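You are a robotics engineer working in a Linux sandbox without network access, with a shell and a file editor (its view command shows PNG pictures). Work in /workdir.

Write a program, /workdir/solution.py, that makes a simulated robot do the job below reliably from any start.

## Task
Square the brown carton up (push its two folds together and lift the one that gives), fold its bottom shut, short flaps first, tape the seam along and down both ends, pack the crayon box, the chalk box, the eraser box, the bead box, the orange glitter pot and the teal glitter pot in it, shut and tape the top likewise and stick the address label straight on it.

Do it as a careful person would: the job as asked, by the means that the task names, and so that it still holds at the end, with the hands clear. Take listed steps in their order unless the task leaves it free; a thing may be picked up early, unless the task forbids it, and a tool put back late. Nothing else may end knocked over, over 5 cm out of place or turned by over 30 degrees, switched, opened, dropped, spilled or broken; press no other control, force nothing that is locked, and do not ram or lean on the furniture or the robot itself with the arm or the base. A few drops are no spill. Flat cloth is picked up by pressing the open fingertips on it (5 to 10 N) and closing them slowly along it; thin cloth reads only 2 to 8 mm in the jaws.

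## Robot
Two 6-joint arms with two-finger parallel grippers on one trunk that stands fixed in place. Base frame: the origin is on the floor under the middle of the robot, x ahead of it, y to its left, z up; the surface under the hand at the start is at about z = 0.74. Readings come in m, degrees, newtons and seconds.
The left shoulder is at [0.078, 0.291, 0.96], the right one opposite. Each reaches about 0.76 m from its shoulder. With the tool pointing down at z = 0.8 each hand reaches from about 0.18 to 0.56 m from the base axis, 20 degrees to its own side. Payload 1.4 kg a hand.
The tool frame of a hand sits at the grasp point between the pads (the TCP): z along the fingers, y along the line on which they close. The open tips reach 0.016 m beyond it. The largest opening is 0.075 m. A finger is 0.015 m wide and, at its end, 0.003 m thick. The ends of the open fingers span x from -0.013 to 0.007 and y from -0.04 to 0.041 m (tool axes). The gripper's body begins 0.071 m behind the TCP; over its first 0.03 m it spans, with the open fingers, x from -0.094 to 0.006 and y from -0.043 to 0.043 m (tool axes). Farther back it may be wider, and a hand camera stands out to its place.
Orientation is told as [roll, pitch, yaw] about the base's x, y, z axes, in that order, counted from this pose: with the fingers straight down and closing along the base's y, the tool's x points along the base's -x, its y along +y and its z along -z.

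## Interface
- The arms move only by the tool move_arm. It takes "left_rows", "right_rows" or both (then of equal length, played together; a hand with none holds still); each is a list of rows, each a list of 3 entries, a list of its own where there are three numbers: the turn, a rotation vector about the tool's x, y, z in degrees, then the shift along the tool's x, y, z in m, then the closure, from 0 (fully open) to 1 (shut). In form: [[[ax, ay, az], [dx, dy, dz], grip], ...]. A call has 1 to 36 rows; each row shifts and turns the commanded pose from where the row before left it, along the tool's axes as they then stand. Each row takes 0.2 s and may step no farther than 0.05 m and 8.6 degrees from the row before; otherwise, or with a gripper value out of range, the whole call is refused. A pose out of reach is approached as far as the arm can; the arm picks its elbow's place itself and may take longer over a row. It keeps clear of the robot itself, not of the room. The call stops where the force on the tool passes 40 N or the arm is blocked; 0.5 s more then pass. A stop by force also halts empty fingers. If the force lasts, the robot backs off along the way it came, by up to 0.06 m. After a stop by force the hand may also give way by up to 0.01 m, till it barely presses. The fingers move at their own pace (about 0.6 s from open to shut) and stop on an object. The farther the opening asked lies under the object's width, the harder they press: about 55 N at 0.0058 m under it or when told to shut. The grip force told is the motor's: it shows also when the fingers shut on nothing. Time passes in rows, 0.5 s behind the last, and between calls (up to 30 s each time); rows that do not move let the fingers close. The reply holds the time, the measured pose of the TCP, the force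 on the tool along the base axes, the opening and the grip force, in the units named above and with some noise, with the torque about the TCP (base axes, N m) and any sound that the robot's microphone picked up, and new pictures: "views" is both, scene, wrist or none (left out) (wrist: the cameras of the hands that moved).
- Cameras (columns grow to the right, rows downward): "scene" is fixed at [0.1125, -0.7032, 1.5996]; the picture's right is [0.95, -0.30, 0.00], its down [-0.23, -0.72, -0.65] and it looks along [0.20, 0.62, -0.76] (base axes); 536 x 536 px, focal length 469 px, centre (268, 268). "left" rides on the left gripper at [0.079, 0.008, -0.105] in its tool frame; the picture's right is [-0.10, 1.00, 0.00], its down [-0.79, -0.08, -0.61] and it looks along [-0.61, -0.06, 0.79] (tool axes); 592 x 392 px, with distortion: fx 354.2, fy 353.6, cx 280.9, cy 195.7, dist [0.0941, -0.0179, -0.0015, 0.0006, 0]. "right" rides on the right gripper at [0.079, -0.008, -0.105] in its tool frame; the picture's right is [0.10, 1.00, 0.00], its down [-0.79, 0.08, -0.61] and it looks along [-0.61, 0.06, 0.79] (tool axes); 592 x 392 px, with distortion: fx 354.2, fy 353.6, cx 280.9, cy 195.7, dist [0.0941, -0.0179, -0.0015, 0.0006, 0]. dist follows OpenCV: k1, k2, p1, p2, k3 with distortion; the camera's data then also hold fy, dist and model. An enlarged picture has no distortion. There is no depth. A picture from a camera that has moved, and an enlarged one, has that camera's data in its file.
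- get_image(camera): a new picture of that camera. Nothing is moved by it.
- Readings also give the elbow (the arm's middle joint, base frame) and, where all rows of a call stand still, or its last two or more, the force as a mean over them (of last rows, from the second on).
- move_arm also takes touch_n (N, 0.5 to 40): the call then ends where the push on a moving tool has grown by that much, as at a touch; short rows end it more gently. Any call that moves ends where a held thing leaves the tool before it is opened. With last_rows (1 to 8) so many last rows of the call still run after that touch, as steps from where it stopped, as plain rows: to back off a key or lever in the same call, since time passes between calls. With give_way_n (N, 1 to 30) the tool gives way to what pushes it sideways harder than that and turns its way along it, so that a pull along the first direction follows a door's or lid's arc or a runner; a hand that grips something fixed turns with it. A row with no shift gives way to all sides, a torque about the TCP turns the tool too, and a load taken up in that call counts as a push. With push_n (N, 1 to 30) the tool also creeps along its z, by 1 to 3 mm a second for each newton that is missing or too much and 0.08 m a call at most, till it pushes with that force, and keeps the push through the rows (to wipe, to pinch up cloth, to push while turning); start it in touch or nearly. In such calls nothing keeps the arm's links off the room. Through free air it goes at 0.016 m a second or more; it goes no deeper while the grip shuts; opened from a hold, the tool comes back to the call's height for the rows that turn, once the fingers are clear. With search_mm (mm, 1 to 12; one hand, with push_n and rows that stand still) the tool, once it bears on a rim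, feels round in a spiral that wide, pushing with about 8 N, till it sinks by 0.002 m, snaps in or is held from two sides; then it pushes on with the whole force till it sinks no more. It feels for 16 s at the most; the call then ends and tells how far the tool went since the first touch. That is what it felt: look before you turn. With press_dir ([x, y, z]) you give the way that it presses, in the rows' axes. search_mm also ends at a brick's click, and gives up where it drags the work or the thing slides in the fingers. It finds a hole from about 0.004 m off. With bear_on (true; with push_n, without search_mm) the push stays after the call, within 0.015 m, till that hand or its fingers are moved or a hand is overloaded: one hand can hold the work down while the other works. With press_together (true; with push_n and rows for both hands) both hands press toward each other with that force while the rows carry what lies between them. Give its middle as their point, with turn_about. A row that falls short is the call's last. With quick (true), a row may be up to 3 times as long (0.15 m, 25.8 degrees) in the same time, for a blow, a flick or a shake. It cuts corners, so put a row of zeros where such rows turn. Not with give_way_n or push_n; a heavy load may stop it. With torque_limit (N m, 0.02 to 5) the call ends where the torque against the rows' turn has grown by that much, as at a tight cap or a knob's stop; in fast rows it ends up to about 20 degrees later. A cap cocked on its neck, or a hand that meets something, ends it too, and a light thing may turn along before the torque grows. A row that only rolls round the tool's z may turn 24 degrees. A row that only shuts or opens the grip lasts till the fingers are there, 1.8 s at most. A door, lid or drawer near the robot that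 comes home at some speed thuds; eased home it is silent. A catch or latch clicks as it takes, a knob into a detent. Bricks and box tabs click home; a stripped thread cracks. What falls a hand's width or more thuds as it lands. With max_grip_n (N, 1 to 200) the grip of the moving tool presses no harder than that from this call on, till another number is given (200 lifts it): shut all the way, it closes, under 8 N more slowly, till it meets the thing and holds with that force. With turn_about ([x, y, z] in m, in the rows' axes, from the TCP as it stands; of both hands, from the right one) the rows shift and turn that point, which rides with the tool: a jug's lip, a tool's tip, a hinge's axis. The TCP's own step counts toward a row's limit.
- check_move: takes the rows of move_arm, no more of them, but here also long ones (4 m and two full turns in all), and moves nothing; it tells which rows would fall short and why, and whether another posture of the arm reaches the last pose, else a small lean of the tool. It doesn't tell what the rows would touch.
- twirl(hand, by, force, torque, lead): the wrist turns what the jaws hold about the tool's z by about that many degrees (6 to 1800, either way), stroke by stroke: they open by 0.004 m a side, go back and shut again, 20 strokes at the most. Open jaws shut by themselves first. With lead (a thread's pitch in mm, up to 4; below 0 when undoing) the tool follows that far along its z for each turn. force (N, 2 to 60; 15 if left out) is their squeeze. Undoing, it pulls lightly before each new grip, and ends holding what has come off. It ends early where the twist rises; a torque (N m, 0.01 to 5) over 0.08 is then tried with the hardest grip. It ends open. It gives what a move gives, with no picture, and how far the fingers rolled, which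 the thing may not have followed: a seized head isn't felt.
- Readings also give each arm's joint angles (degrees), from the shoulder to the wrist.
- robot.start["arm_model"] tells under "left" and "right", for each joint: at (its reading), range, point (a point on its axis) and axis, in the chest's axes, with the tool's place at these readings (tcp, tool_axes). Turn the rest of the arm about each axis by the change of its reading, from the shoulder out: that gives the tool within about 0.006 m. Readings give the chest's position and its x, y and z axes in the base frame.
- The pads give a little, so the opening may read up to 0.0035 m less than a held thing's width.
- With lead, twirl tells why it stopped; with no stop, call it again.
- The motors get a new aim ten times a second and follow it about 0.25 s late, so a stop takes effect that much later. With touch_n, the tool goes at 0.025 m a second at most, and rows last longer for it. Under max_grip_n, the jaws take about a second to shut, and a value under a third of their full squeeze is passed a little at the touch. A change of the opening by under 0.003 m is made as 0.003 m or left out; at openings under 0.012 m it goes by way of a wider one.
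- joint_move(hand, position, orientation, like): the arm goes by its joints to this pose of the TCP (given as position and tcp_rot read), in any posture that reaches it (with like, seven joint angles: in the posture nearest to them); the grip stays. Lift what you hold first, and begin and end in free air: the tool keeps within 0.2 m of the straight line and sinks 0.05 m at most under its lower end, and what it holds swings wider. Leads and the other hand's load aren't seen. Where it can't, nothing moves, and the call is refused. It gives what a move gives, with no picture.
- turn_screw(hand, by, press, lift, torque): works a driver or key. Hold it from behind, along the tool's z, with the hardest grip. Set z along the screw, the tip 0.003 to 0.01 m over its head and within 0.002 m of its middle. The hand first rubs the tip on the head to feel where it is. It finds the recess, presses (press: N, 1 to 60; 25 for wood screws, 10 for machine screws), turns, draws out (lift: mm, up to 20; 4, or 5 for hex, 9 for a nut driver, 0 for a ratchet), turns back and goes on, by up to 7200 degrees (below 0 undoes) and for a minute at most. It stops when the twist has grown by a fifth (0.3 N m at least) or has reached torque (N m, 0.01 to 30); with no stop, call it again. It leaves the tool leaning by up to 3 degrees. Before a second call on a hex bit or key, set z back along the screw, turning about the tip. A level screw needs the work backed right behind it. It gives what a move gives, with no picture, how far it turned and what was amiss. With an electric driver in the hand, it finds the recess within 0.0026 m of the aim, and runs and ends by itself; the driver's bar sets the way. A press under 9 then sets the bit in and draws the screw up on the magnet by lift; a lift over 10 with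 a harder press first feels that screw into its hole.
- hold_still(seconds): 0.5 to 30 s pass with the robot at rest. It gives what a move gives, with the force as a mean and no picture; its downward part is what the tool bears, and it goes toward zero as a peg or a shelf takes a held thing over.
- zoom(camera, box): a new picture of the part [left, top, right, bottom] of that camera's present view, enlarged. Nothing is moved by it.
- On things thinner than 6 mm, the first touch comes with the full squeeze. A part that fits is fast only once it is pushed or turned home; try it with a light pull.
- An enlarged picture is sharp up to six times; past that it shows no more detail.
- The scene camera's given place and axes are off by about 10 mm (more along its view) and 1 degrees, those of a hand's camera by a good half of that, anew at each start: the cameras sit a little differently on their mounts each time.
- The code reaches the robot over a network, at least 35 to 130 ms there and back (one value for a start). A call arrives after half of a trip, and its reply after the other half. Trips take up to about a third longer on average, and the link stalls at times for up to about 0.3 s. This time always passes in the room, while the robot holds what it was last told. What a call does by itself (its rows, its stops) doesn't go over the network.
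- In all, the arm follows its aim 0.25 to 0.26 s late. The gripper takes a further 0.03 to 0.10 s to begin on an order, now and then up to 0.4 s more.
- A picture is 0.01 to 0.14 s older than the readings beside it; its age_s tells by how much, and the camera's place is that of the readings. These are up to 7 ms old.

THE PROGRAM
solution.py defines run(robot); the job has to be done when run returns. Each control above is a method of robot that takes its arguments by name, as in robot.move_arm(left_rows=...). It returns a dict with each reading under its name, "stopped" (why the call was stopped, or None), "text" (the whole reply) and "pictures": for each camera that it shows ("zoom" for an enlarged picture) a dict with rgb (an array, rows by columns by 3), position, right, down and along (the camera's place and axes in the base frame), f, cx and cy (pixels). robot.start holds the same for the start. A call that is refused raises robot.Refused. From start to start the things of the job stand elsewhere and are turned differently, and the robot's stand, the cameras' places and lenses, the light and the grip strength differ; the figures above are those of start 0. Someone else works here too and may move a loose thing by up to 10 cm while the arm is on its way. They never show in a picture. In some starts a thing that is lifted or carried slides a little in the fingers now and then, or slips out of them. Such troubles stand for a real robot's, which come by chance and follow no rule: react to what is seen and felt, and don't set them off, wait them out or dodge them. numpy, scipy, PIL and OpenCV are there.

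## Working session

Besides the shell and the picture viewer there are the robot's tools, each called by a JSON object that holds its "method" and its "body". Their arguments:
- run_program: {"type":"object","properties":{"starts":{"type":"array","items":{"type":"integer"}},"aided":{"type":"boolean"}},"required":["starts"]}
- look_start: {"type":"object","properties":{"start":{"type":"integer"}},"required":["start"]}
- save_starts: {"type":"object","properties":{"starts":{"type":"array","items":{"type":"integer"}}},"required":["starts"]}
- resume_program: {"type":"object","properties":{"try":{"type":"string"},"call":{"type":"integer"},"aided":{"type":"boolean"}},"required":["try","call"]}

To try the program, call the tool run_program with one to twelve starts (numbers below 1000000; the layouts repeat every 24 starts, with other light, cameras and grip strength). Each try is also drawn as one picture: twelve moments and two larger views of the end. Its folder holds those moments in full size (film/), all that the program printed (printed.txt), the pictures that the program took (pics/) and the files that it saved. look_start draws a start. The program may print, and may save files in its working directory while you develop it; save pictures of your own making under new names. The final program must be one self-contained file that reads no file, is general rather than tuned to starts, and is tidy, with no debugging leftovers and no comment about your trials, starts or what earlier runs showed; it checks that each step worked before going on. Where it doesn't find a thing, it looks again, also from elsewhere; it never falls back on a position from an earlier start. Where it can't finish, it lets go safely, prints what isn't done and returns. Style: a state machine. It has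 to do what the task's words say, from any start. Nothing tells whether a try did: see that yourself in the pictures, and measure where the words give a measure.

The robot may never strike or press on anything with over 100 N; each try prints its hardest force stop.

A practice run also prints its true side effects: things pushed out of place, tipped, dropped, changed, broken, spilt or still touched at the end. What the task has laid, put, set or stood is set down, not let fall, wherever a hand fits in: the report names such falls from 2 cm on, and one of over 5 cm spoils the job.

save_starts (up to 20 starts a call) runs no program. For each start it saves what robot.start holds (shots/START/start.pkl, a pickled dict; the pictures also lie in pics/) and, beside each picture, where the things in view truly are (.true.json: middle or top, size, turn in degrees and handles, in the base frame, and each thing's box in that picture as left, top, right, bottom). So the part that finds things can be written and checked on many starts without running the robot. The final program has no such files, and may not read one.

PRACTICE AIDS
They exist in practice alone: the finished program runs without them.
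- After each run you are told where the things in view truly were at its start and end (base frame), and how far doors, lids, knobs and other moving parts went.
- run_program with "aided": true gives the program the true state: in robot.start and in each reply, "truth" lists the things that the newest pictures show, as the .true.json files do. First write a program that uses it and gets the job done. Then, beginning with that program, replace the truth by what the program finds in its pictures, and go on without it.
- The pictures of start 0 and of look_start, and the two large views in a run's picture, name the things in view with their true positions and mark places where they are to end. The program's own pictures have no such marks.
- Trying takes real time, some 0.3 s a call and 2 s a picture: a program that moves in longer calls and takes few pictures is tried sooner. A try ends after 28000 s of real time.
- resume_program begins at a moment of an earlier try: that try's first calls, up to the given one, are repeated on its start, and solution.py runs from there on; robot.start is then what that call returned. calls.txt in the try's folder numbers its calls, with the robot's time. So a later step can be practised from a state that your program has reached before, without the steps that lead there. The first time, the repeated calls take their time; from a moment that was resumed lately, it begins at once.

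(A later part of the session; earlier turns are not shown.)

```bash
cd /workdir && cat src/g3_tape.py src/g4_turn.py src/g5_pack.py src/g6_label.py
```

```text
# ---------------------------------------------------------------- the tape gun
#
# The gun's frame: x toward its nose, z up from the plate that it lies on. To tape, the hand must hold the
# handle with its camera toward the nose, which the wrist only manages once the gun has been laid askew.

ROLLER, ROLLER_RADIUS = vec(.143, -.05, .029), .012
GUN_BALLS = vec((.137, -.051, .014, .014), (.137, -.051, .042, .014), (.105, -.035, .028, .028), (.032, .009, .028, .056),
                (-.06, -.017, .029, .016), (-.1, -.017, .029, .016), (-.142, -.017, .029, .016))
AHEAD, REVERSED = (tip_at(vec(-.055, -.017, .005), rot(Y, -10) @ rot(Z, turn) @ DOWN) for turn in (0, 180))
END = LONG / 2 + SKIN


def gun_room(gun, obstacles):
    return min((distance_to(box, gun @ GUN_BALLS[:, :3]) - GUN_BALLS[:, 3]).min() for box in obstacles)


def gun_rest(body, obstacles, on_table):
    """A free place where the gun can be laid down in one grip and taken up in the other."""
    places = [level(x, y, TABLE, yaw) for x in np.arange(.24, .6, .015) for y in np.arange(-.6, -.1, .015)
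              for yaw in (*range(-100, -20, 5), *range(20, 111, 5))]
    places = [place for place in places if on_table(place @ vec((-.03, -.02, 0), (.05, .03, 0), (.06, -.04, 0))).all()]
    rooms = body.easiest("right", [[place @ AHEAD, place @ REVERSED] for place in places], width=.05)
    places = [place for place, room in zip(places, rooms) if room > 8]
    gaps = np.array([gun_room(place, obstacles) for place in places])
    rooms = body.easiest("right", [[(place @ grip).shifted(up * Z) for grip in (AHEAD, REVERSED) for up in (0, .07)]
                                   for place in places], obstacles, width=.05)
    best = np.argmax(np.minimum(1000 * gaps, 30) + np.minimum(rooms, 20) - 30 * ((gaps < .008) | (rooms < 6)))
    log("  gun rest", places[best].p, round(places[best].yaw), round(1000 * gaps[best]), round(rooms[best]))
    return places[best]


def take_gun(body, gun, grip):
    pose, arm = gun @ grip, body.right
    body.travel("right", pose.shifted(.07 * Z), closure(.05))
    body.move(right=pose.shifted(.025 * Z))
    body.settle("right")
    body.move(right=pose, speed=.05)
    body.settle("right", tries=1)
    body.move(right=[1, 1, 1, 1])
    arm.carry(arm.pose.inverse() @ gun, GUN_BALLS, 4.3, vec(.02, 0, .028))
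    body.move(right=pose.shifted(.07 * Z), speed=.08)


def lay_gun(body, gun):
    arm = body.right
    pose = gun @ arm.held.inverse()
    body.travel("right", pose.shifted(.07 * Z))
    body.move(right=pose.shifted(.015 * Z), speed=.1)
    body.settle("right")
    body.move(right=pose, speed=.04)
    arm.carry()
    body.move(right=[pose] + [closure(.05)] * 3 + [pose.shifted(.07 * Z)], speed=.1)


class Taping:
    """The gun's way over a shut carton. In the seam's frame x runs from the far end to the near end and z is
    the height over the lid; the gun leans into the way that it goes."""

    def __init__(self, body, carton):
        self.body, self.arm = body, body.right
        self.seam = carton.pose @ level(0, 0, HINGE_HEIGHT[LEFT] + SKIN, 180)
        self.trim = np.zeros(3)
        self.arm.presses_at = self.arm.held @ ROLLER

    def pose(self, x, z, lean):
        R = np.column_stack([-sin(lean) * X - cos(lean) * Z, sin(lean) * Z - cos(lean) * X, Y])
        return self.seam @ Pose(vec(x, 0, z) + self.trim - R @ ROLLER, R) @ self.arm.held.inverse()

    @property
    def roller(self):
        return self.seam.local(self.arm.pose @ self.arm.presses_at)

    def roll(self, x, z, lean, push_x=0.0, push_z=0.0):
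        """Go to a place, pressing. What the soft arm falls short of it across the push is added next time."""
        push = vec(push_x, 0, push_z)
        self.body.move(right=(self.pose(x, z, lean), self.seam.R @ push), speed=.05)
        short = vec(x, 0, z) - self.roller
        self.trim = np.clip(self.trim + .6 * (short - dot(short, unit(push)) * unit(push)), -.025, .025)
        log("  #%d" % self.body.robot.calls, ints(vec(1000 * x, 1000 * z, lean, push_x, push_z)), ints(1000 * self.roller), "trim", ints(1000 * self.trim))

    def begin(self):
        """Up the far wall, over its edge and on until the roller holds both flaps."""
        wall = -END - ROLLER_RADIUS
        self.body.approach("right", self.pose(wall - .04, -.045, -15), None, 0)
        self.roll(wall, -.045, -15, 3)
        wall = self.roller[0]
        for z in (-.045, -.03, -.015):
            self.roll(wall, z, -15, 5)
        for z in np.arange(-.006, .02, .004):
            self.roll(wall, z, -10, 4)
            if self.roller[0] > wall + .007:
                break
        self.trim[2] = 0
        self.roll(max(self.roller[0], wall + .015), ROLLER_RADIUS, -5, 1, -3)
        self.trim[0] = 0
        for x in (-.085, -.065, -.04, -.02):
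            if x > self.roller[0] or x == -.02:
                self.roll(x, ROLLER_RADIUS, 25 + 250 * x, 0, -6)

    def finish(self):
        """Along the seam, over the near edge and down the wall; then tip the blade into the tape."""
        for x in (.01, .045, .075, END - .01):
            self.roll(x, ROLLER_RADIUS, 25 + 250 * x, 0, -6)
        top = self.roller[2]
        for _ in range(12):
            x, _, z = self.roller
            if z < top - ROLLER_RADIUS - .005:
                break
            round_edge = np.degrees(np.arccos(np.clip(1 - (top - z - .002) / ROLLER_RADIUS, 0, 1)))
            ahead = min(round_edge + 20, 90)
            self.roll(x + .007 * cos(ahead), z - .007 * sin(ahead), 52, -3 * sin(round_edge), -3 * cos(round_edge))
        wall, self.trim[0] = self.roller[0], 0
        for z in (-.015, -.032, -.048):
            self.roll(wall, min(z, self.roller[2]), 52, -9)
        for lean in (38, 25):
            self.roll(wall, -.048, lean, -7)
        self.body.move(right=[(self.pose(wall + .035, -.04, 25), FREE), self.pose(wall + .04, .05, 25)], speed=.08)

    def hold_down(self, carton):
        """Move the left hand from the seam to the left flap, to hold the carton against the gun."""
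        ways = stack([self.pose(*key) for key in ((-.02, .012, 20), (.04, .012, 35), (.09, .012, 48), (.12, .01, 52), (.12, -.045, 52))])
        put_finger(self.body, "left", [self.seam @ vec(0, -.06, .002)], carton, 18, self.arm.angles(ways))


# ---------------------------------------------------------------- turning the carton over

AXLE = vec(-.085, 0, .02)


def axle_height(carton, angle):
    """How high the axle is while the carton, turned end over end by this much, touches the table."""
    corners = carton.pose.local(corners_of(carton.hull)) - AXLE
    return -(corners @ rot(Y, angle).T)[:, 2].min()


def turn_over(body, carton):
    """Two fingertips on the long walls make an axle. Lifted by it the carton swings onto its end, and led
    on with a little weight it rolls over the edge onto its bottom."""
    ground = level(*carton.pose.p[:2], TABLE, carton.pose.yaw)
    inward = ground.R[:, 1]
    angles = np.array([0, 15, 32, 54, 54, 64, 76, 88, 98, 108, 120, 140, 160, 180])
    lifts = np.array([0, 0, 0, .015, .015] + [-.005] * 8 + [-.002])
    heights = np.array([axle_height(carton, angle) for angle in angles])
    rolled = np.cumsum(np.r_[0, heights[1:] * np.radians(np.diff(np.clip(angles, 60, 118)))])
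    along = AXLE[0] + rolled + (-2 * AXLE[0] - rolled[-1]) * np.minimum(angles / 54, 1)
    axles = ground @ np.c_[along, 0 * along, heights + lifts]
    sweep = block(ground, (-.3, -SHORT / 2 - SKIN, 0), (.2, SHORT / 2 + SKIN, .3))
    ways = {}
    for hand in HANDS:
        points = axles + SIDE[hand] * (SHORT / 2 + SKIN + .005) * inward
        keys = [0, 3, 7, 10, 13]
        turning = Slerp(keys, Rotation.from_matrix(
            smoothest(body.rooms(hand, points[keys], [TABLE_TOP] + body.surroundings, [[sweep]] * len(keys)))))
        ways[hand] = [tip_at(point, turning(k).as_matrix()) for k, point in enumerate(points)]
        body.approach(hand, ways[hand][0].shifted(.02 * SIDE[hand] * inward), 1, 0)
    left, right = ways["left"], ways["right"]
    body.move(left[0], right[0], speed=.04)
    body.move([-6 * inward] * 2, [6 * inward] * 2); dbg(0)
    for k in range(1, len(angles)):
        body.move(left[k], right[k], speed=.08); dbg(angles[k])
    body.move([FREE, left[-1].shifted(.025 * inward)], [FREE, right[-1].shifted(-.025 * inward)], speed=.06)


# ---------------------------------------------------------------- packing
#
# The hand with its camera is nearly as long as the carton. It lays the flat boxes in the far half, leaning
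# far over and wholly inside, and stands the pots at the near end with its camera outside the near flap.

Good = namedtuple("Good", "size goes_to tilts")
Grip = namedtuple("Grip", "turn along height tilt skew lean")
FLOOR, DIVIDE = -.040, .004
GENTLE = 12
GOODS = {"crayon box": Good(vec(.092, .052, .02), vec(.047, -.027, 0), (34, 46)),
         "chalk box": Good(vec(.084, .044, .024), vec(.051, .031, 0), (34, 46)),
         "eraser box": Good(vec(.07, .045, .028), vec(.058, -.025, .02), (34, 46)),
         "bead box": Good(vec(.06, .04, .03), vec(.062, .03, .024), (34, 46)),
         "orange glitter pot": Good(vec(.038, .038, .042), vec(-.07, -.027, 0), (-6, 14)),
         "teal glitter pot": Good(vec(.038, .038, .042), vec(-.07, .027, 0), (-6, 14))}


def is_round(good):
    return good.size[0] == good.size[1]


def solid(good, place):
    return block(place, good.size * vec(-.5, -.5, 0), good.size * vec(.5, .5, 1))


def rim(good):
    """Points round the bottom and the top of a thing."""
    if is_round(good):
        return np.array([vec(cos(a) / 2, sin(a) / 2, z) for a in range(0, 360, 45) for z in (0, 1)]) * good.size
    return corners_of(solid(good, BASE))


def gripping(grip):
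    """The tool pose of a grip in the thing's frame. Closing jaws take the skew and the lean out of it."""
    return tip_at(rot(Z, grip.turn) @ vec(grip.along, 0, grip.height),
                  rot(Z, grip.turn + grip.skew) @ rot(X, grip.lean) @ pointing(0, grip.tilt))


def section(good, grip):
    """How much of the opening a thing takes up."""
    width = good.size[1] if grip.turn % 180 == 0 else good.size[0]
    return width / cos(grip.skew) + .015 * abs(sin(grip.skew))


def grips(good, to_pack):
    """All grips on a thing, or only those in which it can be packed."""
    length, _, height = good.size
    if is_round(good):
        return [Grip(turn, 0, .028 if tilt < 30 else .024, tilt, 0, 0)
                for turn in range(0, 360, 10) for tilt in range(0, 29 if to_pack else 57, 4)]
    ends = [length / 2 - .02] + ([] if to_pack else [0, .024 - length / 2])
    options = [Grip(turn, along, height / 2 - .003 + .0003 * abs(lean), tilt, skew, lean)
               for turn in range(0, 360, 180 if to_pack else 90) for along in (ends if turn % 180 == 0 else [0])
               for tilt in range(26 if to_pack else 2, 51, 4) for skew in range(-30, 31, 6) for lean in range(-12, 13, 6)]
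    return [grip for grip in options if section(good, grip) < .065]


def best_grip(body, name, place, to_pack):
    """The best grip on a thing where it lies, and the room that it leaves."""
    good = GOODS[name]
    options = grips(good, to_pack)
    around = [part for key, thing in body.things.items() if key != name for part in getattr(thing, "panels", [thing])]
    poses = stack([place @ gripping(grip) for grip in options])
    rooms = np.min([body.ease("left", poses.shifted(up * Z), around, width=opening(good), touched=[TABLE_TOP])
                    for up in (0, .06)], 0)
    liked = np.mean(good.tilts)
    best = np.argmin(crowding(rooms[:, None], 12) + [
        .5 * abs(grip.tilt - liked) + .03 * grip.skew ** 2 + .15 * grip.lean ** 2 for grip in options])
    log("  grip", name, to_pack, options[best], round(rooms[best]))
    return options[best], rooms[best]


def opening(good):
    return min(good.size[1] + .028, WIDEST)


def pick(body, name, place, grip):
    """Take a thing up gently, and tell whether the jaws hold it."""
    good, arm = GOODS[name], body.left
    pose = place @ gripping(grip)
    width = section(good, grip._replace(skew=0))
    body.travel("left", pose.shifted(.06 * Z), closure(max(opening(good), section(good, grip) + .02)))
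    body.move(left=pose.shifted((good.size[2] - grip.height + .008) * Z), speed=.1)
    body.settle("left")
    body.move(left=pose, speed=.06)
    body.settle("left", tries=1)
    body.shut("left", GENTLE)
    arms("shut", ["left"])
    del body.things[name]
    grip = grip._replace(skew=0, lean=0, height=grip.height + (arm.tip - pose @ TIP)[2])
    arm.carry(gripping(grip).inverse(), np.c_[rim(good), np.full(len(rim(good)), .002)], .4, good.size[2] / 2 * Z)
    return body.move(left=pose.shifted(.08 * Z), speed=.1) and abs(arm.width - width) < .006


def release(body, pose):
    arm = body.left
    body.move(left=pose, speed=.05)
    body.settle("left", tries=1)
    arm.carry()
    body.move(left=[closure(arm.width + .014)] * 3, max_grip_n=200)


def set_aside(body, name, places):
    """Put the held thing down at the best of these places, turned so that it can be taken up for packing."""
    good, arm = GOODS[name], body.left
    tool = arm.held.inverse()
    turn = heading(tool.R[:, 1]) - 90
    places = [level(x, y, TABLE, heading((x - .06, y - .3)) + swing - turn) for x, y in places for swing in (-30, 0, 30)]
    again = gripping(Grip(turn, good.size[0] / 2 - .02, good.size[2] / 2, np.mean(good.tilts), 0, 0))
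    around = body.solids[1:]
    rooms = np.transpose([body.ease("left", stack([place @ pose for place in places]).shifted(up * Z), around, width=WIDEST)
                          for pose, up in ((tool, 0), (tool, .08), (again, 0))])
    best = np.argmin(crowding(rooms, 22) + [20 * norm(place.p - arm.tip) for place in places])
    place = places[best]
    log("  aside", place.p, round(place.yaw), ints(rooms[best]))
    body.travel("left", (place @ tool).shifted(.08 * Z))
    body.move(left=(place @ tool).shifted(.015 * Z), speed=.1)
    body.settle("left")
    release(body, place @ tool)
    body.things[name] = solid(good, place)
    body.move(left=arm.aimed.shifted(.07 * Z), speed=.1)
    return place


def way_in(body, carton, good):
    """Tool poses from the held thing's place in the carton up to above the flaps."""
    arm, sides = body.left, carton.walls + carton.flaps_up(None)
    points = arm.held @ rim(good)
    middle = points.mean(0)
    turns = np.array([rot(Z, swing) @ rot(X, lean) @ pointing(0, tilt) for swing in range(-12, 13, 4)
                      for lean in range(-16, 17, 4) for tilt in np.linspace(*good.tilts, 5)])
    lowest = (turns @ (points - middle).T)[:, 2].min(1)
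    tilted = np.degrees(np.arccos((turns @ arm.held.R)[:, 2, 2].clip(-1, 1)))
    shifts = vec(*[(x, y, z) for x in np.arange(-.012, .013, .003) for y in (-.006, -.003, 0, .003, .006)
                   for z in (np.arange(0, .03, .004) if is_round(good) else [0])])
    places = (good.goes_to + FLOOR * Z - lowest[:, None] * Z - turns @ middle)[:, None] + shifts
    poses = Pose(carton.pose @ places.reshape(-1, 3), carton.pose.R @ np.repeat(turns, len(shifts), 0))
    more = dict(obstacles=sides, width=arm.width + .014)
    rooms = body.ease("left", poses, **more)
    across = places[:, :, 1:2] + (turns @ points.T)[:, None, 1]
    over_the_middle = np.maximum(np.sign(good.goes_to[1]) * (DIVIDE - across), 0).max(-1)
    best = np.argmin(crowding(rooms[:, None], 13) + (.08 * tilted[:, None] ** 2 + (1500 * over_the_middle) ** 2
                                                     + np.abs(shifts) @ vec(300, 300, 2500)).ravel())
    way = [Pose(poses.p[best], poses.R[best])]
    log("  in", ints(1000 * carton.pose.local(way[0] @ TIP)), "room", round(rooms[best]), "tilted", round(tilted[best // len(shifts)]), "up", shifts[best % len(shifts)], "over %.0f yaw %.0f" % (1000 * over_the_middle.ravel()[best], wrap(heading((turns[best // len(shifts)] @ arm.held.R)[:, 0]), 180)), ints(100 * turns[best // len(shifts)][:, 2]))
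    steps = vec(*[(x / 1000, y / 1000, .024) for x in range(-12, 13, 3) for y in range(-12, 13, 3)] * 2)
    tilts = np.repeat([0, 4], len(steps) // 2)
    while (way[-1] @ points)[:, 2].min() < carton.hinge(LEFT).p[2] + FLAP + .02:
        ahead = [tip_at(way[-1] @ TIP + part * steps @ carton.pose.R.T, Rotation.from_rotvec(
            -part * tilts[:, None] * carton.pose.R[:, 1], degrees=True).as_matrix() @ way[-1].R) for part in (1, .5, 1.5)]
        rooms = np.min([body.ease("left", poses, **more) for poses in ahead], 0)
        best = np.argmin(crowding(rooms[:, None], 24) + 300 * np.abs(steps).sum(1) + 2 * tilts)
        way.append(Pose(ahead[0].p[best], ahead[0].R[best]))
    return way


def put_in(body, carton, name):
    """Set the held thing down in the carton, and tell whether it got there in the hand."""
    way = way_in(body, carton, GOODS[name])
    if not body.travel("left", way[-1].shifted(.015 * Z)):
        return False
    body.move(left=way[-1], speed=.08)
    body.settle("left"); dbg("above")
    arrived = body.move(left=way[-2:0:-1], speed=.06); dbg("in")
    if arrived:
        release(body, way[0]); dbg("let go")
    body.move(left=way[1:], speed=.08)
    return arrived


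# ---------------------------------------------------------------- the label
#
# The label's frame: x from the end that stands out of the feeder to the other, z up.

LABEL = vec(.114, .076)
LABEL_HEIGHT, FREE_LENGTH = TABLE + .075, .101
LAYING = (48, 38, 28, 18, 10)


def feeder_under(label):
    return block(label, (-.033, -.06, -.075), (.085, .06, -.001))


def put_finger(body, hand, points, carton, force, partners):
    """Press shut fingertips on the lid at the first of these points; give tool axes that suit them all."""
    arm = body.arms[hand]
    R = body.attitude(hand, [points[0] + .03 * Z, *points[::-1]], [TABLE_TOP] + body.surroundings, [carton.hull], partners)
    if arm.force.any():
        body.move(**{hand: [FREE, arm.aimed.shifted(.04 * Z)]}, speed=.08)
    body.approach(hand, tip_at(points[0] + .025 * Z, R), 1, 0)
    body.move(**{hand: [tip_at(points[0], R), -force * Z]}, speed=.05)
    return R


class Labelling:
    """The right hand pinches the label's free end, draws it off, and lays it from its other end on.

    The pinch has a bearing in the label's plane and one or the other finger on top. The hand cannot be
    held level, so the held end is pitched and twisted, at the feeder and over the lid, as far as needed."""

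    def __init__(self, body, label, carton):
        self.body, self.label, self.carton = body, label, carton
        others = [TABLE_TOP] + [thing for name, thing in body.things.items() if name not in ("carton", "feeder")]
        at_feeder = [(pitch, twist) for pitch in (0, 10, 20, 30, 40) for twist in (0, 10, 20, 30, 38)]
        at_lid = [(turn, pitch, twist) for turn in (0, 180) for pitch in (20, 30, 40) for twist in (0, 10, 20, 28)]
        steep, plans = ATTITUDES[ATTITUDES[:, 2, 2] < -.6][::2], []
        for pinch in [(bearing, flip) for bearing in range(-100, 101, 10) for flip in (1, -1)]:
            picks = body.easiest("right", [self.drawing(pinch, *bend) for bend in at_feeder], others + [carton.hull],
                                 width=.02, touched=[feeder_under(label)])
            lays = body.easiest("right", [[self.choose(pinch, *bend).pose(LAYING[0], .012), self.pose(LAYING[-1])]
                                          for bend in at_lid], others + [feeder_under(label)], width=.01,
                                touched=[carton.hull])
            pick_costs = crowding(picks[:, None], 14) + [.01 * pitch ** 2 + .02 * twist ** 2 for pitch, twist in at_feeder]
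            lay_costs = crowding(lays[:, None], 14) + [.005 * pitch ** 2 + .1 * twist ** 2 for _, pitch, twist in at_lid]
            pick, lay = pick_costs.argmin(), lay_costs.argmin()
            if min(picks[pick], lays[lay]) > -3:
                self.choose(pinch, *at_lid[lay])
                pin = body.ease("left", tip_at(self.pin, steep), width=0, touched=[carton.hull],
                                partner=body.right.angles(self.pose(LAYING[-1]))).max()
                plans.append((pick_costs[pick] + lay_costs[lay] + crowding(vec(pin), 16), pinch, at_feeder[pick], at_lid[lay], ints(vec(picks[pick], lays[lay], pin))))
        if not plans:
            raise Trouble("the label is out of reach")
        _, pinch, pick, lay, _ = min(plans)
        log("  label", min(plans))
        self.way = self.drawing(pinch, *pick)
        self.choose(pinch, *lay)

    @staticmethod
    def holding(point, pinch, pitch, twist):
        """The hand in the label's axes, with the middle of the held end at a point."""
        bearing, flip = pinch
        R = rot(Y, pitch) @ rot(X, -np.sign(bearing) * twist) @ rot(Z, bearing) @ axes(X, y=flip * Z)
        return tip_at(point - .021 * np.clip(bearing / 40, -1, 1) * Y, R)

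    def drawing(self, pinch, pitch, twist):
        """The hand before the label, on it, and drawing it out and up."""
        on = self.holding(-.045 * X, pinch, pitch, twist)
        return [self.label @ on.shifted(by) for by in
                (-.03 * unit(on.R[:, 2] * vec(1, 1, 0)), 0, vec(-.02, 0, .015), vec(-.025, 0, .11))]

    def choose(self, pinch, turn, pitch, twist):
        self.hold = pinch, pitch, twist
        self.place = self.aim = self.carton.pose @ level(0, -.028, HINGE_HEIGHT[LEFT] + SKIN, turn)
        return self

    @property
    def pin(self):
        return self.place @ vec(.032, 0, .001) + .012 * self.carton.pose.R[:, 1]

    def pose(self, slope, above=0.0):
        """The hand while the label slopes down to its place on the lid."""
        pinch, pitch, twist = self.hold
        held = vec(LABEL[0] / 2 - FREE_LENGTH * cos(slope), 0, FREE_LENGTH * sin(slope) + above + .0003 * twist)
        return self.aim @ self.holding(held, pinch, max(pitch, slope - 18), twist)

    def take(self):
        body = self.body
        before, on, *drawn = self.way
        body.approach("right", before, closure(.03), 0)
        body.move(right=on, speed=.05)
        body.settle("right")
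        body.move(right=[1] * 4)
        body.move(right=drawn, speed=.04)
        body.right.carry(self.holding(np.zeros(3), self.hold[0], 0, 0).inverse(), vec((.04, 0, -.02, .045), (.08, 0, -.045, .045)))

    def bring(self):
        self.body.travel("right", self.pose(LAYING[0], .05), pace=.7)
        self.body.right.carry()
        self.lower()

    def lower(self):
        """Until the far end just lies on the lid, where it does not stick yet."""
        self.body.move(right=self.pose(LAYING[0], .012), speed=.08)
        self.body.settle("right")
        self.body.move(right=[self.pose(slope) for slope in LAYING[:3]], speed=.04)
        self.body.settle("right", tries=1)

    def correct(self, seen):
        """Lift it off again and lay it so that what is seen comes to its place."""
        self.body.move(right=self.pose(LAYING[1], .012), speed=.04)
        self.aim = self.place @ seen.inverse() @ self.aim
        self.lower()

    def stick(self):
        body, place = self.body, self.place
        body.move(right=[self.pose(slope) for slope in LAYING[3:]], speed=.04)
        put_finger(body, "left", [self.pin], self.carton, 7, [body.right.q])
        body.move(right=[closure(.016)] * 3)
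        away = unit(-body.right.aimed.R[:, 2] * vec(1, 1, 0) - place.R[:, 0])
        body.move(right=body.right.aimed.shifted(.045 * away + .012 * Z), speed=.04)
        body.move(left=[FREE, body.left.aimed.shifted(.04 * Z)], speed=.08)
        body.park("left", "right")

    def smooth(self):
        """The left hand holds the carton while the right one strokes the label down, from the middle line out."""
        body = self.body
        strokes = [[self.place @ vec(x, y, .001) for x in (.048, -.048)] for y in (0, -.025, .025)]
        ends = [point for stroke in strokes for point in stroke]
        put_finger(body, "left", [self.carton.pose @ vec(0, .055, HINGE_HEIGHT[LEFT] + SKIN)], self.carton, 10,
                   body.right.angles(stack([tip_at(point, pointing(60, 25)) for point in ends])))
        R = put_finger(body, "right", ends, self.carton, 6, [body.left.q])
        for k, (start, end) in enumerate(strokes):
            if k:
                body.move(right=[tip_at(start + .015 * Z, R), tip_at(start, R), -6 * Z], speed=.08)
            body.move(right=(tip_at(end, R), 2 * unit(end - start) - 6 * Z), speed=.06); log("   stroke", ints(1000 * self.place.local(body.right.tip)))
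            body.move(right=(tip_at(end + .015 * Z, R), FREE), speed=.08)
        body.move(left=[FREE, body.left.aimed.shifted(.04 * Z)], speed=.08)
```

```bash
cd /workdir && cat src/g7_see.py src/h_job.py
```

```text
# ---------------------------------------------------------------- finding things
#
# A thing is found by painting its outline over a picture and moving it until it covers its own colours.

def tint(own, otherwise=0.3):
    """Evidence for a thing in each pixel: 1 for its own colour, -1 for the table's."""
    return lambda rgb: np.where(own(rgb), 1, np.where(is_table(rgb), -1, otherwise)).astype(np.float32)


def hued(hues, saturations, values=(45, 999)):
    return lambda rgb: coloured(rgb, hues, saturations, values)


def is_bright_green(rgb):
    return coloured(rgb, (105, 160), (.28, 1)) & (rgb[..., 1] - (rgb[..., 0] + rgb[..., 2]) / 2 > 41)


def is_white(rgb):
    return coloured(rgb, (0, 360), (0, .2), (135, 999)) & ~is_table(rgb)


def drum(x, y, radius, low, high):
    return np.array([vec(x + radius * cos(a), y + radius * sin(a), z) for a in range(0, 360, 20) for z in (low, high)])


def brick(low, high, frame=BASE):
    return corners_of(block(frame, low, high))


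# A look has layers, each a tint and the convex parts that have it, and the ways that the thing may be turned.
Look = namedtuple("Look", "layers yaws")
COLOURS = {"crayon box": hued((41, 70), (.38, 1)), "chalk box": is_bright_green,
           "eraser box": hued((250, 285), (.25, 1)), "bead box": hued((318, 352), (.14, .6)),
           "orange glitter pot": hued((14, 35), (.57, 1), (150, 999)), "teal glitter pot": hued((174, 196), (.42, 1))}
CARD_FACE = Pose(np.zeros(3), rot(Y, 25))
LOOKS = {name: Look([(tint(COLOURS[name]), [drum(0, 0, good.size[0] / 2, 0, good.size[2]) if is_round(good) else rim(good)])],
                    [0] if is_round(good) else range(0, 180, 10)) for name, good in GOODS.items()}
LOOKS["gun"] = Look([(tint(hued((348, 372), (.42, 1)), -.6),
                      [drum(.032, .009, .034, .052, .056), brick((-.153, -.028, .013), (-.028, -.006, .045))])], range(0, 360, 8))
LOOKS["feeder"] = Look([(tint(hued((190, 260), (.08, .6), (10, 130)), 0), [brick((-.031, -.058, 0), (.083, .058, .072))]),
                        (tint(is_white, -.6), [brick((*-LABEL / 2, .075), (*LABEL / 2, .075))])], range(0, 360, 10))
LOOKS["card"] = Look([(tint(is_white, .5), [brick((0, -.21, 0), (.003, .21, .297), CARD_FACE)])], range(-40, 41, 10))
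BOARD = tint(hued((14, 50), (.24, .9), (25, 999)), -.1)

Fit = namedtuple("Fit", "found own contrast seen")
UNSEEN = Fit(None, 0.0, 0.0, 0.0)


class View:
    """A picture redrawn round a point, as evidence for the layers of a look."""

    SIZE = 200

    def __init__(self, camera, middle, radius, tints):
        away = middle - camera.pose.p
        self.pose = Pose(camera.pose.p, axes(away, x=camera.pose.R[:, 0]))
        self.f = self.SIZE / 2 * np.sqrt(max(dot(away, away) / radius ** 2 - 1, .7))
        across = (np.arange(self.SIZE) - (self.SIZE - 1) / 2) / self.f
        spots = self.pose @ np.stack(np.broadcast_arrays(across, across[:, None], 1.0), -1)
        self.rgb, self.seen = camera.colours(spots)
        self.evidence = [test(self.rgb) * self.seen for test in tints]

    def project(self, points):
        local = self.pose.local(points)
        return local[..., :2] * (self.f / np.maximum(local[..., 2:], .02)) + (self.SIZE - 1) / 2

    def masks(self, layers):
        picture = np.zeros((self.SIZE, self.SIZE), np.uint8)
        for number, parts in enumerate(layers, 1):
            for part in parts:
                cv2.fillConvexPoly(picture, cv2.convexHull((16 * self.project(part) + .5).astype(np.int32)), number, shift=4)
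        return [(picture == number + 1).view(np.uint8) for number in range(len(layers))]

    def score(self, layers):
        return sum(cv2.mean(evidence, mask)[0] * cv2.countNonZero(mask)
                   for evidence, mask in zip(self.evidence, self.masks(layers)))

    def evidence_round(self, layers):
        """For the last layer: the evidence within its outline and round it, and how much of it is seen."""
        mask = self.masks(layers)[-1]
        ring = cv2.dilate(mask, np.ones((17, 17), np.uint8)) > cv2.dilate(mask, np.ones((5, 5), np.uint8))
        within = self.evidence[-1][(mask > 0) & self.seen]
        return within, self.evidence[-1][ring & self.seen], len(within) / max(mask.sum(), 1)


def judged(views, found, layers):
    within, ring, seen = zip(*(view.evidence_round(layers) for view in views))
    within, ring = np.concatenate(within), np.concatenate(ring)
    if min(len(within), len(ring)) < 20:
        return UNSEEN
    return Fit(found, (within == 1).mean(), within.mean() - ring.mean(), sum(seen))


def search(score, spread, rounds=20):
    """The numbers with the highest score, sought at random in a cloud that narrows round the best ones."""
    random, size = np.random.default_rng(0), 12 + 4 * len(spread)
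    weights = np.log(size // 4 + .5) - np.log(np.arange(1, size // 4 + 1))
    weights /= weights.sum()
    best, cloud = np.zeros(len(spread)), np.diag(np.square(spread) + 1e-14)
    for _ in range(rounds):
        steps = random.normal(size=(size, len(spread))) @ np.linalg.cholesky(cloud).T
        good = steps[np.argsort([-score(best + step) for step in steps])[:len(weights)]]
        best, cloud = best + weights @ good, .5 * cloud + .5 * good.T @ (good * weights[:, None])
    return best


def layers_at(look, place):
    return [[place @ part for part in parts] for _, parts in look.layers]


def views_of(cameras, points, margin, tints):
    middle = (points.min(0) + points.max(0)) / 2
    return [View(camera, middle, np.linalg.norm(points - middle, axis=1).max() + margin, tints) for camera in cameras]


def locate(cameras, look, place, spread=.01, turns=(0,)):
    """Where a thing lies that is near a place, turned from it by about one of these angles."""
    anchor = place @ look.layers[0][1][0].mean(0)
    starts = [place.turned(rot(Z, turn), anchor) for turn in turns]
    points = np.vstack([part for start in starts for parts in layers_at(look, start) for part in parts])
    views = views_of(cameras, points, .01 + 2 * spread, [test for test, _ in look.layers])

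    def score(place):
        return sum(view.score(layers_at(look, place)) for view in views)

    def moved(x):
        return start.turned(rot(Z, x[2]), anchor).shifted(vec(x[0], x[1], 0))

    start = max(starts, key=score)
    found = moved(search(lambda x: score(moved(x)), (spread, spread, 8.0 * (len(look.yaws) > 1))))
    return judged(views, found, layers_at(look, found))


def spot(camera, look):
    """The likeliest place of a thing anywhere in a picture."""
    test, (part, *_) = look.layers[0]
    anchor, step = part.mean(0), .002
    size = np.sqrt(part[:, :2].var(0).mean())
    points = grid((.1, -.75), (1.05, .75), step, TABLE + (part[:, 2].max() + anchor[2]) / 2)
    colours, seen = camera.colours(points)
    own = cv2.resize(((test(colours) == 1) & seen).astype(np.float32), None, fx=.5, fy=.5, interpolation=cv2.INTER_AREA)
    points = points[:2 * own.shape[0]:2, :2 * own.shape[1]:2]
    density = cv2.GaussianBlur(own, (0, 0), .35 * size / step) - cv2.GaussianBlur(own, (0, 0), size / step)
    fits = []
    for _ in range(3):
        at = points[np.unravel_index(density.argmax(), density.shape)]
        density[np.linalg.norm(points - at, axis=-1) < 2 * size] = 0
        fit = locate([camera], look, level(*(at - anchor)[:2], TABLE, 0), size / 3, look.yaws)
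        fits.append(fit if fit is UNSEEN else locate([camera], look, fit.found, size / 6, (0, 90)[:1 + (len(look.yaws) == 18)]))
    return max(fits, key=lambda fit: fit.own * fit.contrast * min(fit.seen / .4, 1))


def table_top(camera):
    """The corners of what a picture shows of the table."""
    points = grid((.1, -.9), (1.3, .9), .005, TABLE)
    colours, seen = camera.colours(points)
    pieces, _ = ndimage.label(ndimage.binary_opening(is_table(colours) & seen, iterations=3))
    sizes = np.bincount(pieces.ravel())
    green = points[(pieces > 0) & (sizes[pieces] > 400)][:, :2]
    return cv2.convexHull(green.astype(np.float32))[:, 0]


def grounded(carton):
    return carton._replace(pose=carton.pose.shifted((TABLE - panel_corners(carton)[..., 2].min()) * Z))


def panel_corners(carton):
    return np.array([corners_of(panel) for panel in carton.panels])


def open_edges(carton, eye):
    """Points on the edges of the upper flaps and on the corners of the walls, their directions, and which show."""
    panels = carton.panels
    frames, halves = stack([panel.pose for panel in panels]), np.array([panel.half for panel in panels])
    along = np.linspace(-.85, .85, 6)
    spots = vec(*[(0, t, 1) for t in np.linspace(-.9, .9, 14)], *[(0, s, t) for s in (1, -1) for t in along])
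    points = frames.p[:8, None] + np.einsum("nij,nkj->nki", frames.R[:8], spots * halves[:8, None])
    directions = np.where(spots[:, 2:] == 1, frames.R[:8, None, :, 1], frames.R[:8, None, :, 2])
    points, directions = points.reshape(-1, 3), directions.reshape(-1, 3)
    start, end = (np.einsum("nji,nkj->nki", frames.R, p - frames.p[:, None]) for p in (points, eye[None]))
    part = start[..., :1] / (start[..., :1] - end[..., :1] + 1e-9)
    crossed = (np.abs(start + part * (end - start))[..., 1:] < halves[:, None, 1:]).all(-1)
    return points, directions, ~(crossed & (np.abs(start[..., 0]) > .005) & (part[..., 0] > 0)).any(0)


def locate_carton(cameras, carton, spread=.012, turn=6.0, shear=0.0, bend=(6.0,) * 4):
    """The carton as it stands or lies, from a guess and how far its place, corner and upper flaps may be off."""
    views = views_of(cameras, panel_corners(carton).reshape(-1, 3), .015 + 2 * spread, [BOARD])
    slopes = [np.dstack(np.gradient(cv2.GaussianBlur(np.log(view.rgb.sum(-1) + 30), (0, 0), .9))[::-1]) * view.seen[..., None]
              for view in views]
    spreads = vec(spread, spread, turn, shear, *bend)

    def moved(x):
        pose = carton.pose.turned(rot(Z, x[2]), carton.pose.p).shifted(vec(x[0], x[1], 0))
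        return grounded(Carton(pose, carton.corner + x[3], tuple(np.clip(carton.upper + x[4:], -40, 100)), carton.lower))

    def score(x, sharp=0.0):
        guess = moved(x)
        total = sum(view.score([panel_corners(guess)]) for view in views) - 6 * np.sum((x / (spreads + 1e-6)) ** 2)
        for view, slope in zip(views, slopes) if sharp else ():
            points, directions, shown = open_edges(guess, view.pose.p)
            pixels = view.project(points)
            across = unit(view.project(points + .01 * directions) - pixels)[:, ::-1] * vec(-1, 1)
            there = cv2.remap(slope, pixels[None].astype(np.float32), None, cv2.INTER_LINEAR)[0]
            total += sharp * np.minimum(np.abs(dot(there, across)) / .06, 1) @ shown
        return total

    x = search(score, spreads, 16)
    for side in np.argsort(bend)[::-1]:
        x = max((x + step * np.eye(8)[4 + side] for step in np.arange(-2.5, 2.51, .125) * bend[side]), key=lambda x: score(x, 6))
    x = x + search(lambda step: score(x + step, 6), np.minimum(spreads, vec(.002, .002, 1, 1.5, 3, 3, 3, 3)), 12)
    return judged(views, moved(x), [panel_corners(moved(x))])


def is_sure(fit, seen=.5):
    return fit.own > .15 and fit.contrast > .8 and fit.seen > seen


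def outline_of(name, place):
    """The block that the arms keep away from."""
    if name in GOODS:
        return solid(GOODS[name], place)
    return {"gun": block(place, (-.155, -.065, 0), (.155, .065, .06)), "feeder": feeder_under(place.shifted(.075 * Z)),
            "card": block(place @ CARD_FACE, (0, -.21, 0), (.15, .21, .3))}[name]


class Eyes:
    """Knows where the things lie, and looks for them again when asked."""

    LOOKOUTS = (("left", .45, .35), ("right", .45, -.35), ("left", .6, .15), ("right", .6, -.1), ("left", .35, .1))

    def __init__(self, body):
        self.body, self.places, self.table = body, {}, None

    def on_table(self, points):
        """How far points lie within the table's edges."""
        return inside(self.table, points)

    def note(self, name, place):
        self.places[name], self.body.things[name] = place, outline_of(name, place)
        return place

    def overviews(self):
        """Pictures of the table: from the scene camera, and then from hands that are free to look round."""
        body = self.body
        body.park(*body.idle)
        camera = body.overview()
        if self.table is None:
            self.table = table_top(camera)
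        yield camera.confine(self.table)
        for hand, x, y in self.LOOKOUTS:
            if hand in body.idle:
                camera = body.view(hand, vec(x, y, TABLE), .4)
                body.park(hand)
                yield camera.confine(self.table)

    def seek(self, *names):
        """Look for things all over the table; give the names of those that were not found."""
        missing = list(names)
        for camera in self.overviews():
            for name in list(missing):
                fit = spot(camera, LOOKS[name]); seen(name, fit, [camera])
                if is_sure(fit, .4):
                    self.note(name, fit.found)
                    missing.remove(name)
            if not missing:
                break
        return missing

    def find(self, name):
        """Where a thing lies now: near where it was, or anywhere."""
        place = self.places[name]
        cameras = [self.body.look(place.p, .2)]
        fit = locate(cameras, LOOKS[name], place); seen(name, fit, cameras)
        if is_sure(fit, .7):
            return self.note(name, fit.found)
        if self.seek(name):
            raise Trouble(f"the {name} is not to be seen")
        return self.places[name]

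    def confirm(self, name, camera):
        """Whether a picture from close by shows the thing about where it was; notes just where."""
        was = self.places[name]
        fit = locate([camera], LOOKS[name], was, .006); seen(name, fit, [camera])
        if not is_sure(fit, .2):
            return False
        self.note(name, fit.found)
        return norm(fit.found.p - was.p) < .015 and abs(wrap(fit.found.yaw - was.yaw)) < 10

    def carton(self, guess, **doubt):
        """The carton as it is now, from a guess; None if it is not like that."""
        body = self.body
        points = panel_corners(guess).reshape(-1, 3)
        body.unblock(points)
        cameras = [body.look(points.mean(0), .26)]
        for hand in [None] + body.idle[::-1]:
            if hand:
                cameras.append(body.view(hand, guess.pose.p, .38))
            fit = locate_carton(cameras, guess, **doubt); seen("carton", fit, cameras, guess, doubt)
            if fit.own > .6 and fit.contrast > 1.2 and fit.seen > .55:
                body.things["carton"] = fit.found
                return fit.found
        return None

# ---------------------------------------------------------------- the job

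class Job:
    """The state machine. Each state does one step, checks it and names the next state."""

    def __init__(self, robot):
        self.body = Body(robot)
        self.flat = None

    def find_carton(self):
        body = self.body
        body.move(left=0.0, right=0.0)
        body.park("left", "right")
        for name in ("scene", "left", "right"):
            if name != "scene":
                R = rot(Z, -25 * SIDE[name]) @ rot(Y, 10) @ DOWN
                body.travel(name, body.viewpoint(name, vec(.45, .05, TABLE), .42, R))
            camera = body.look(name)
            if name != "scene":
                body.park(name)
            flat = spot_flat(camera)
            if flat is not None:
                self.flat = facing_of_flat(body.look(name, flat.p) if name == "scene" else camera, flat)
            if self.flat is not None:
                return "calibrate"
        raise Trouble("the flat carton is not to be seen")

    def calibrate(self):
        body = self.body
        sightings = {}
        for hand, arm in body.arms.items():
            sightings[hand] = []
            for pose in calibration_poses(body, hand, self.flat, 11):
                body.travel(hand, pose)
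                body.wait(.5)
                camera = body.look(hand)
                edges = aligned_on_flat(camera, self.flat)
                if edges is not None:
                    sightings[hand].append(Sighting(arm.q - WIND_UP * arm.strain, camera, edges))
            body.park(hand)
        camera = body.look("scene", self.flat.p)
        edges = aligned_on_flat(camera, self.flat)
        scene = [] if edges is None else [Sighting(None, camera, edges)]
        self.flat, misfits = calibrate(body, self.flat, sightings, scene)
        log("calibrated", {h: len(s) for h, s in sightings.items()}, np.round(misfits, 1), self.flat.p, self.flat.yaw)
        return None
```

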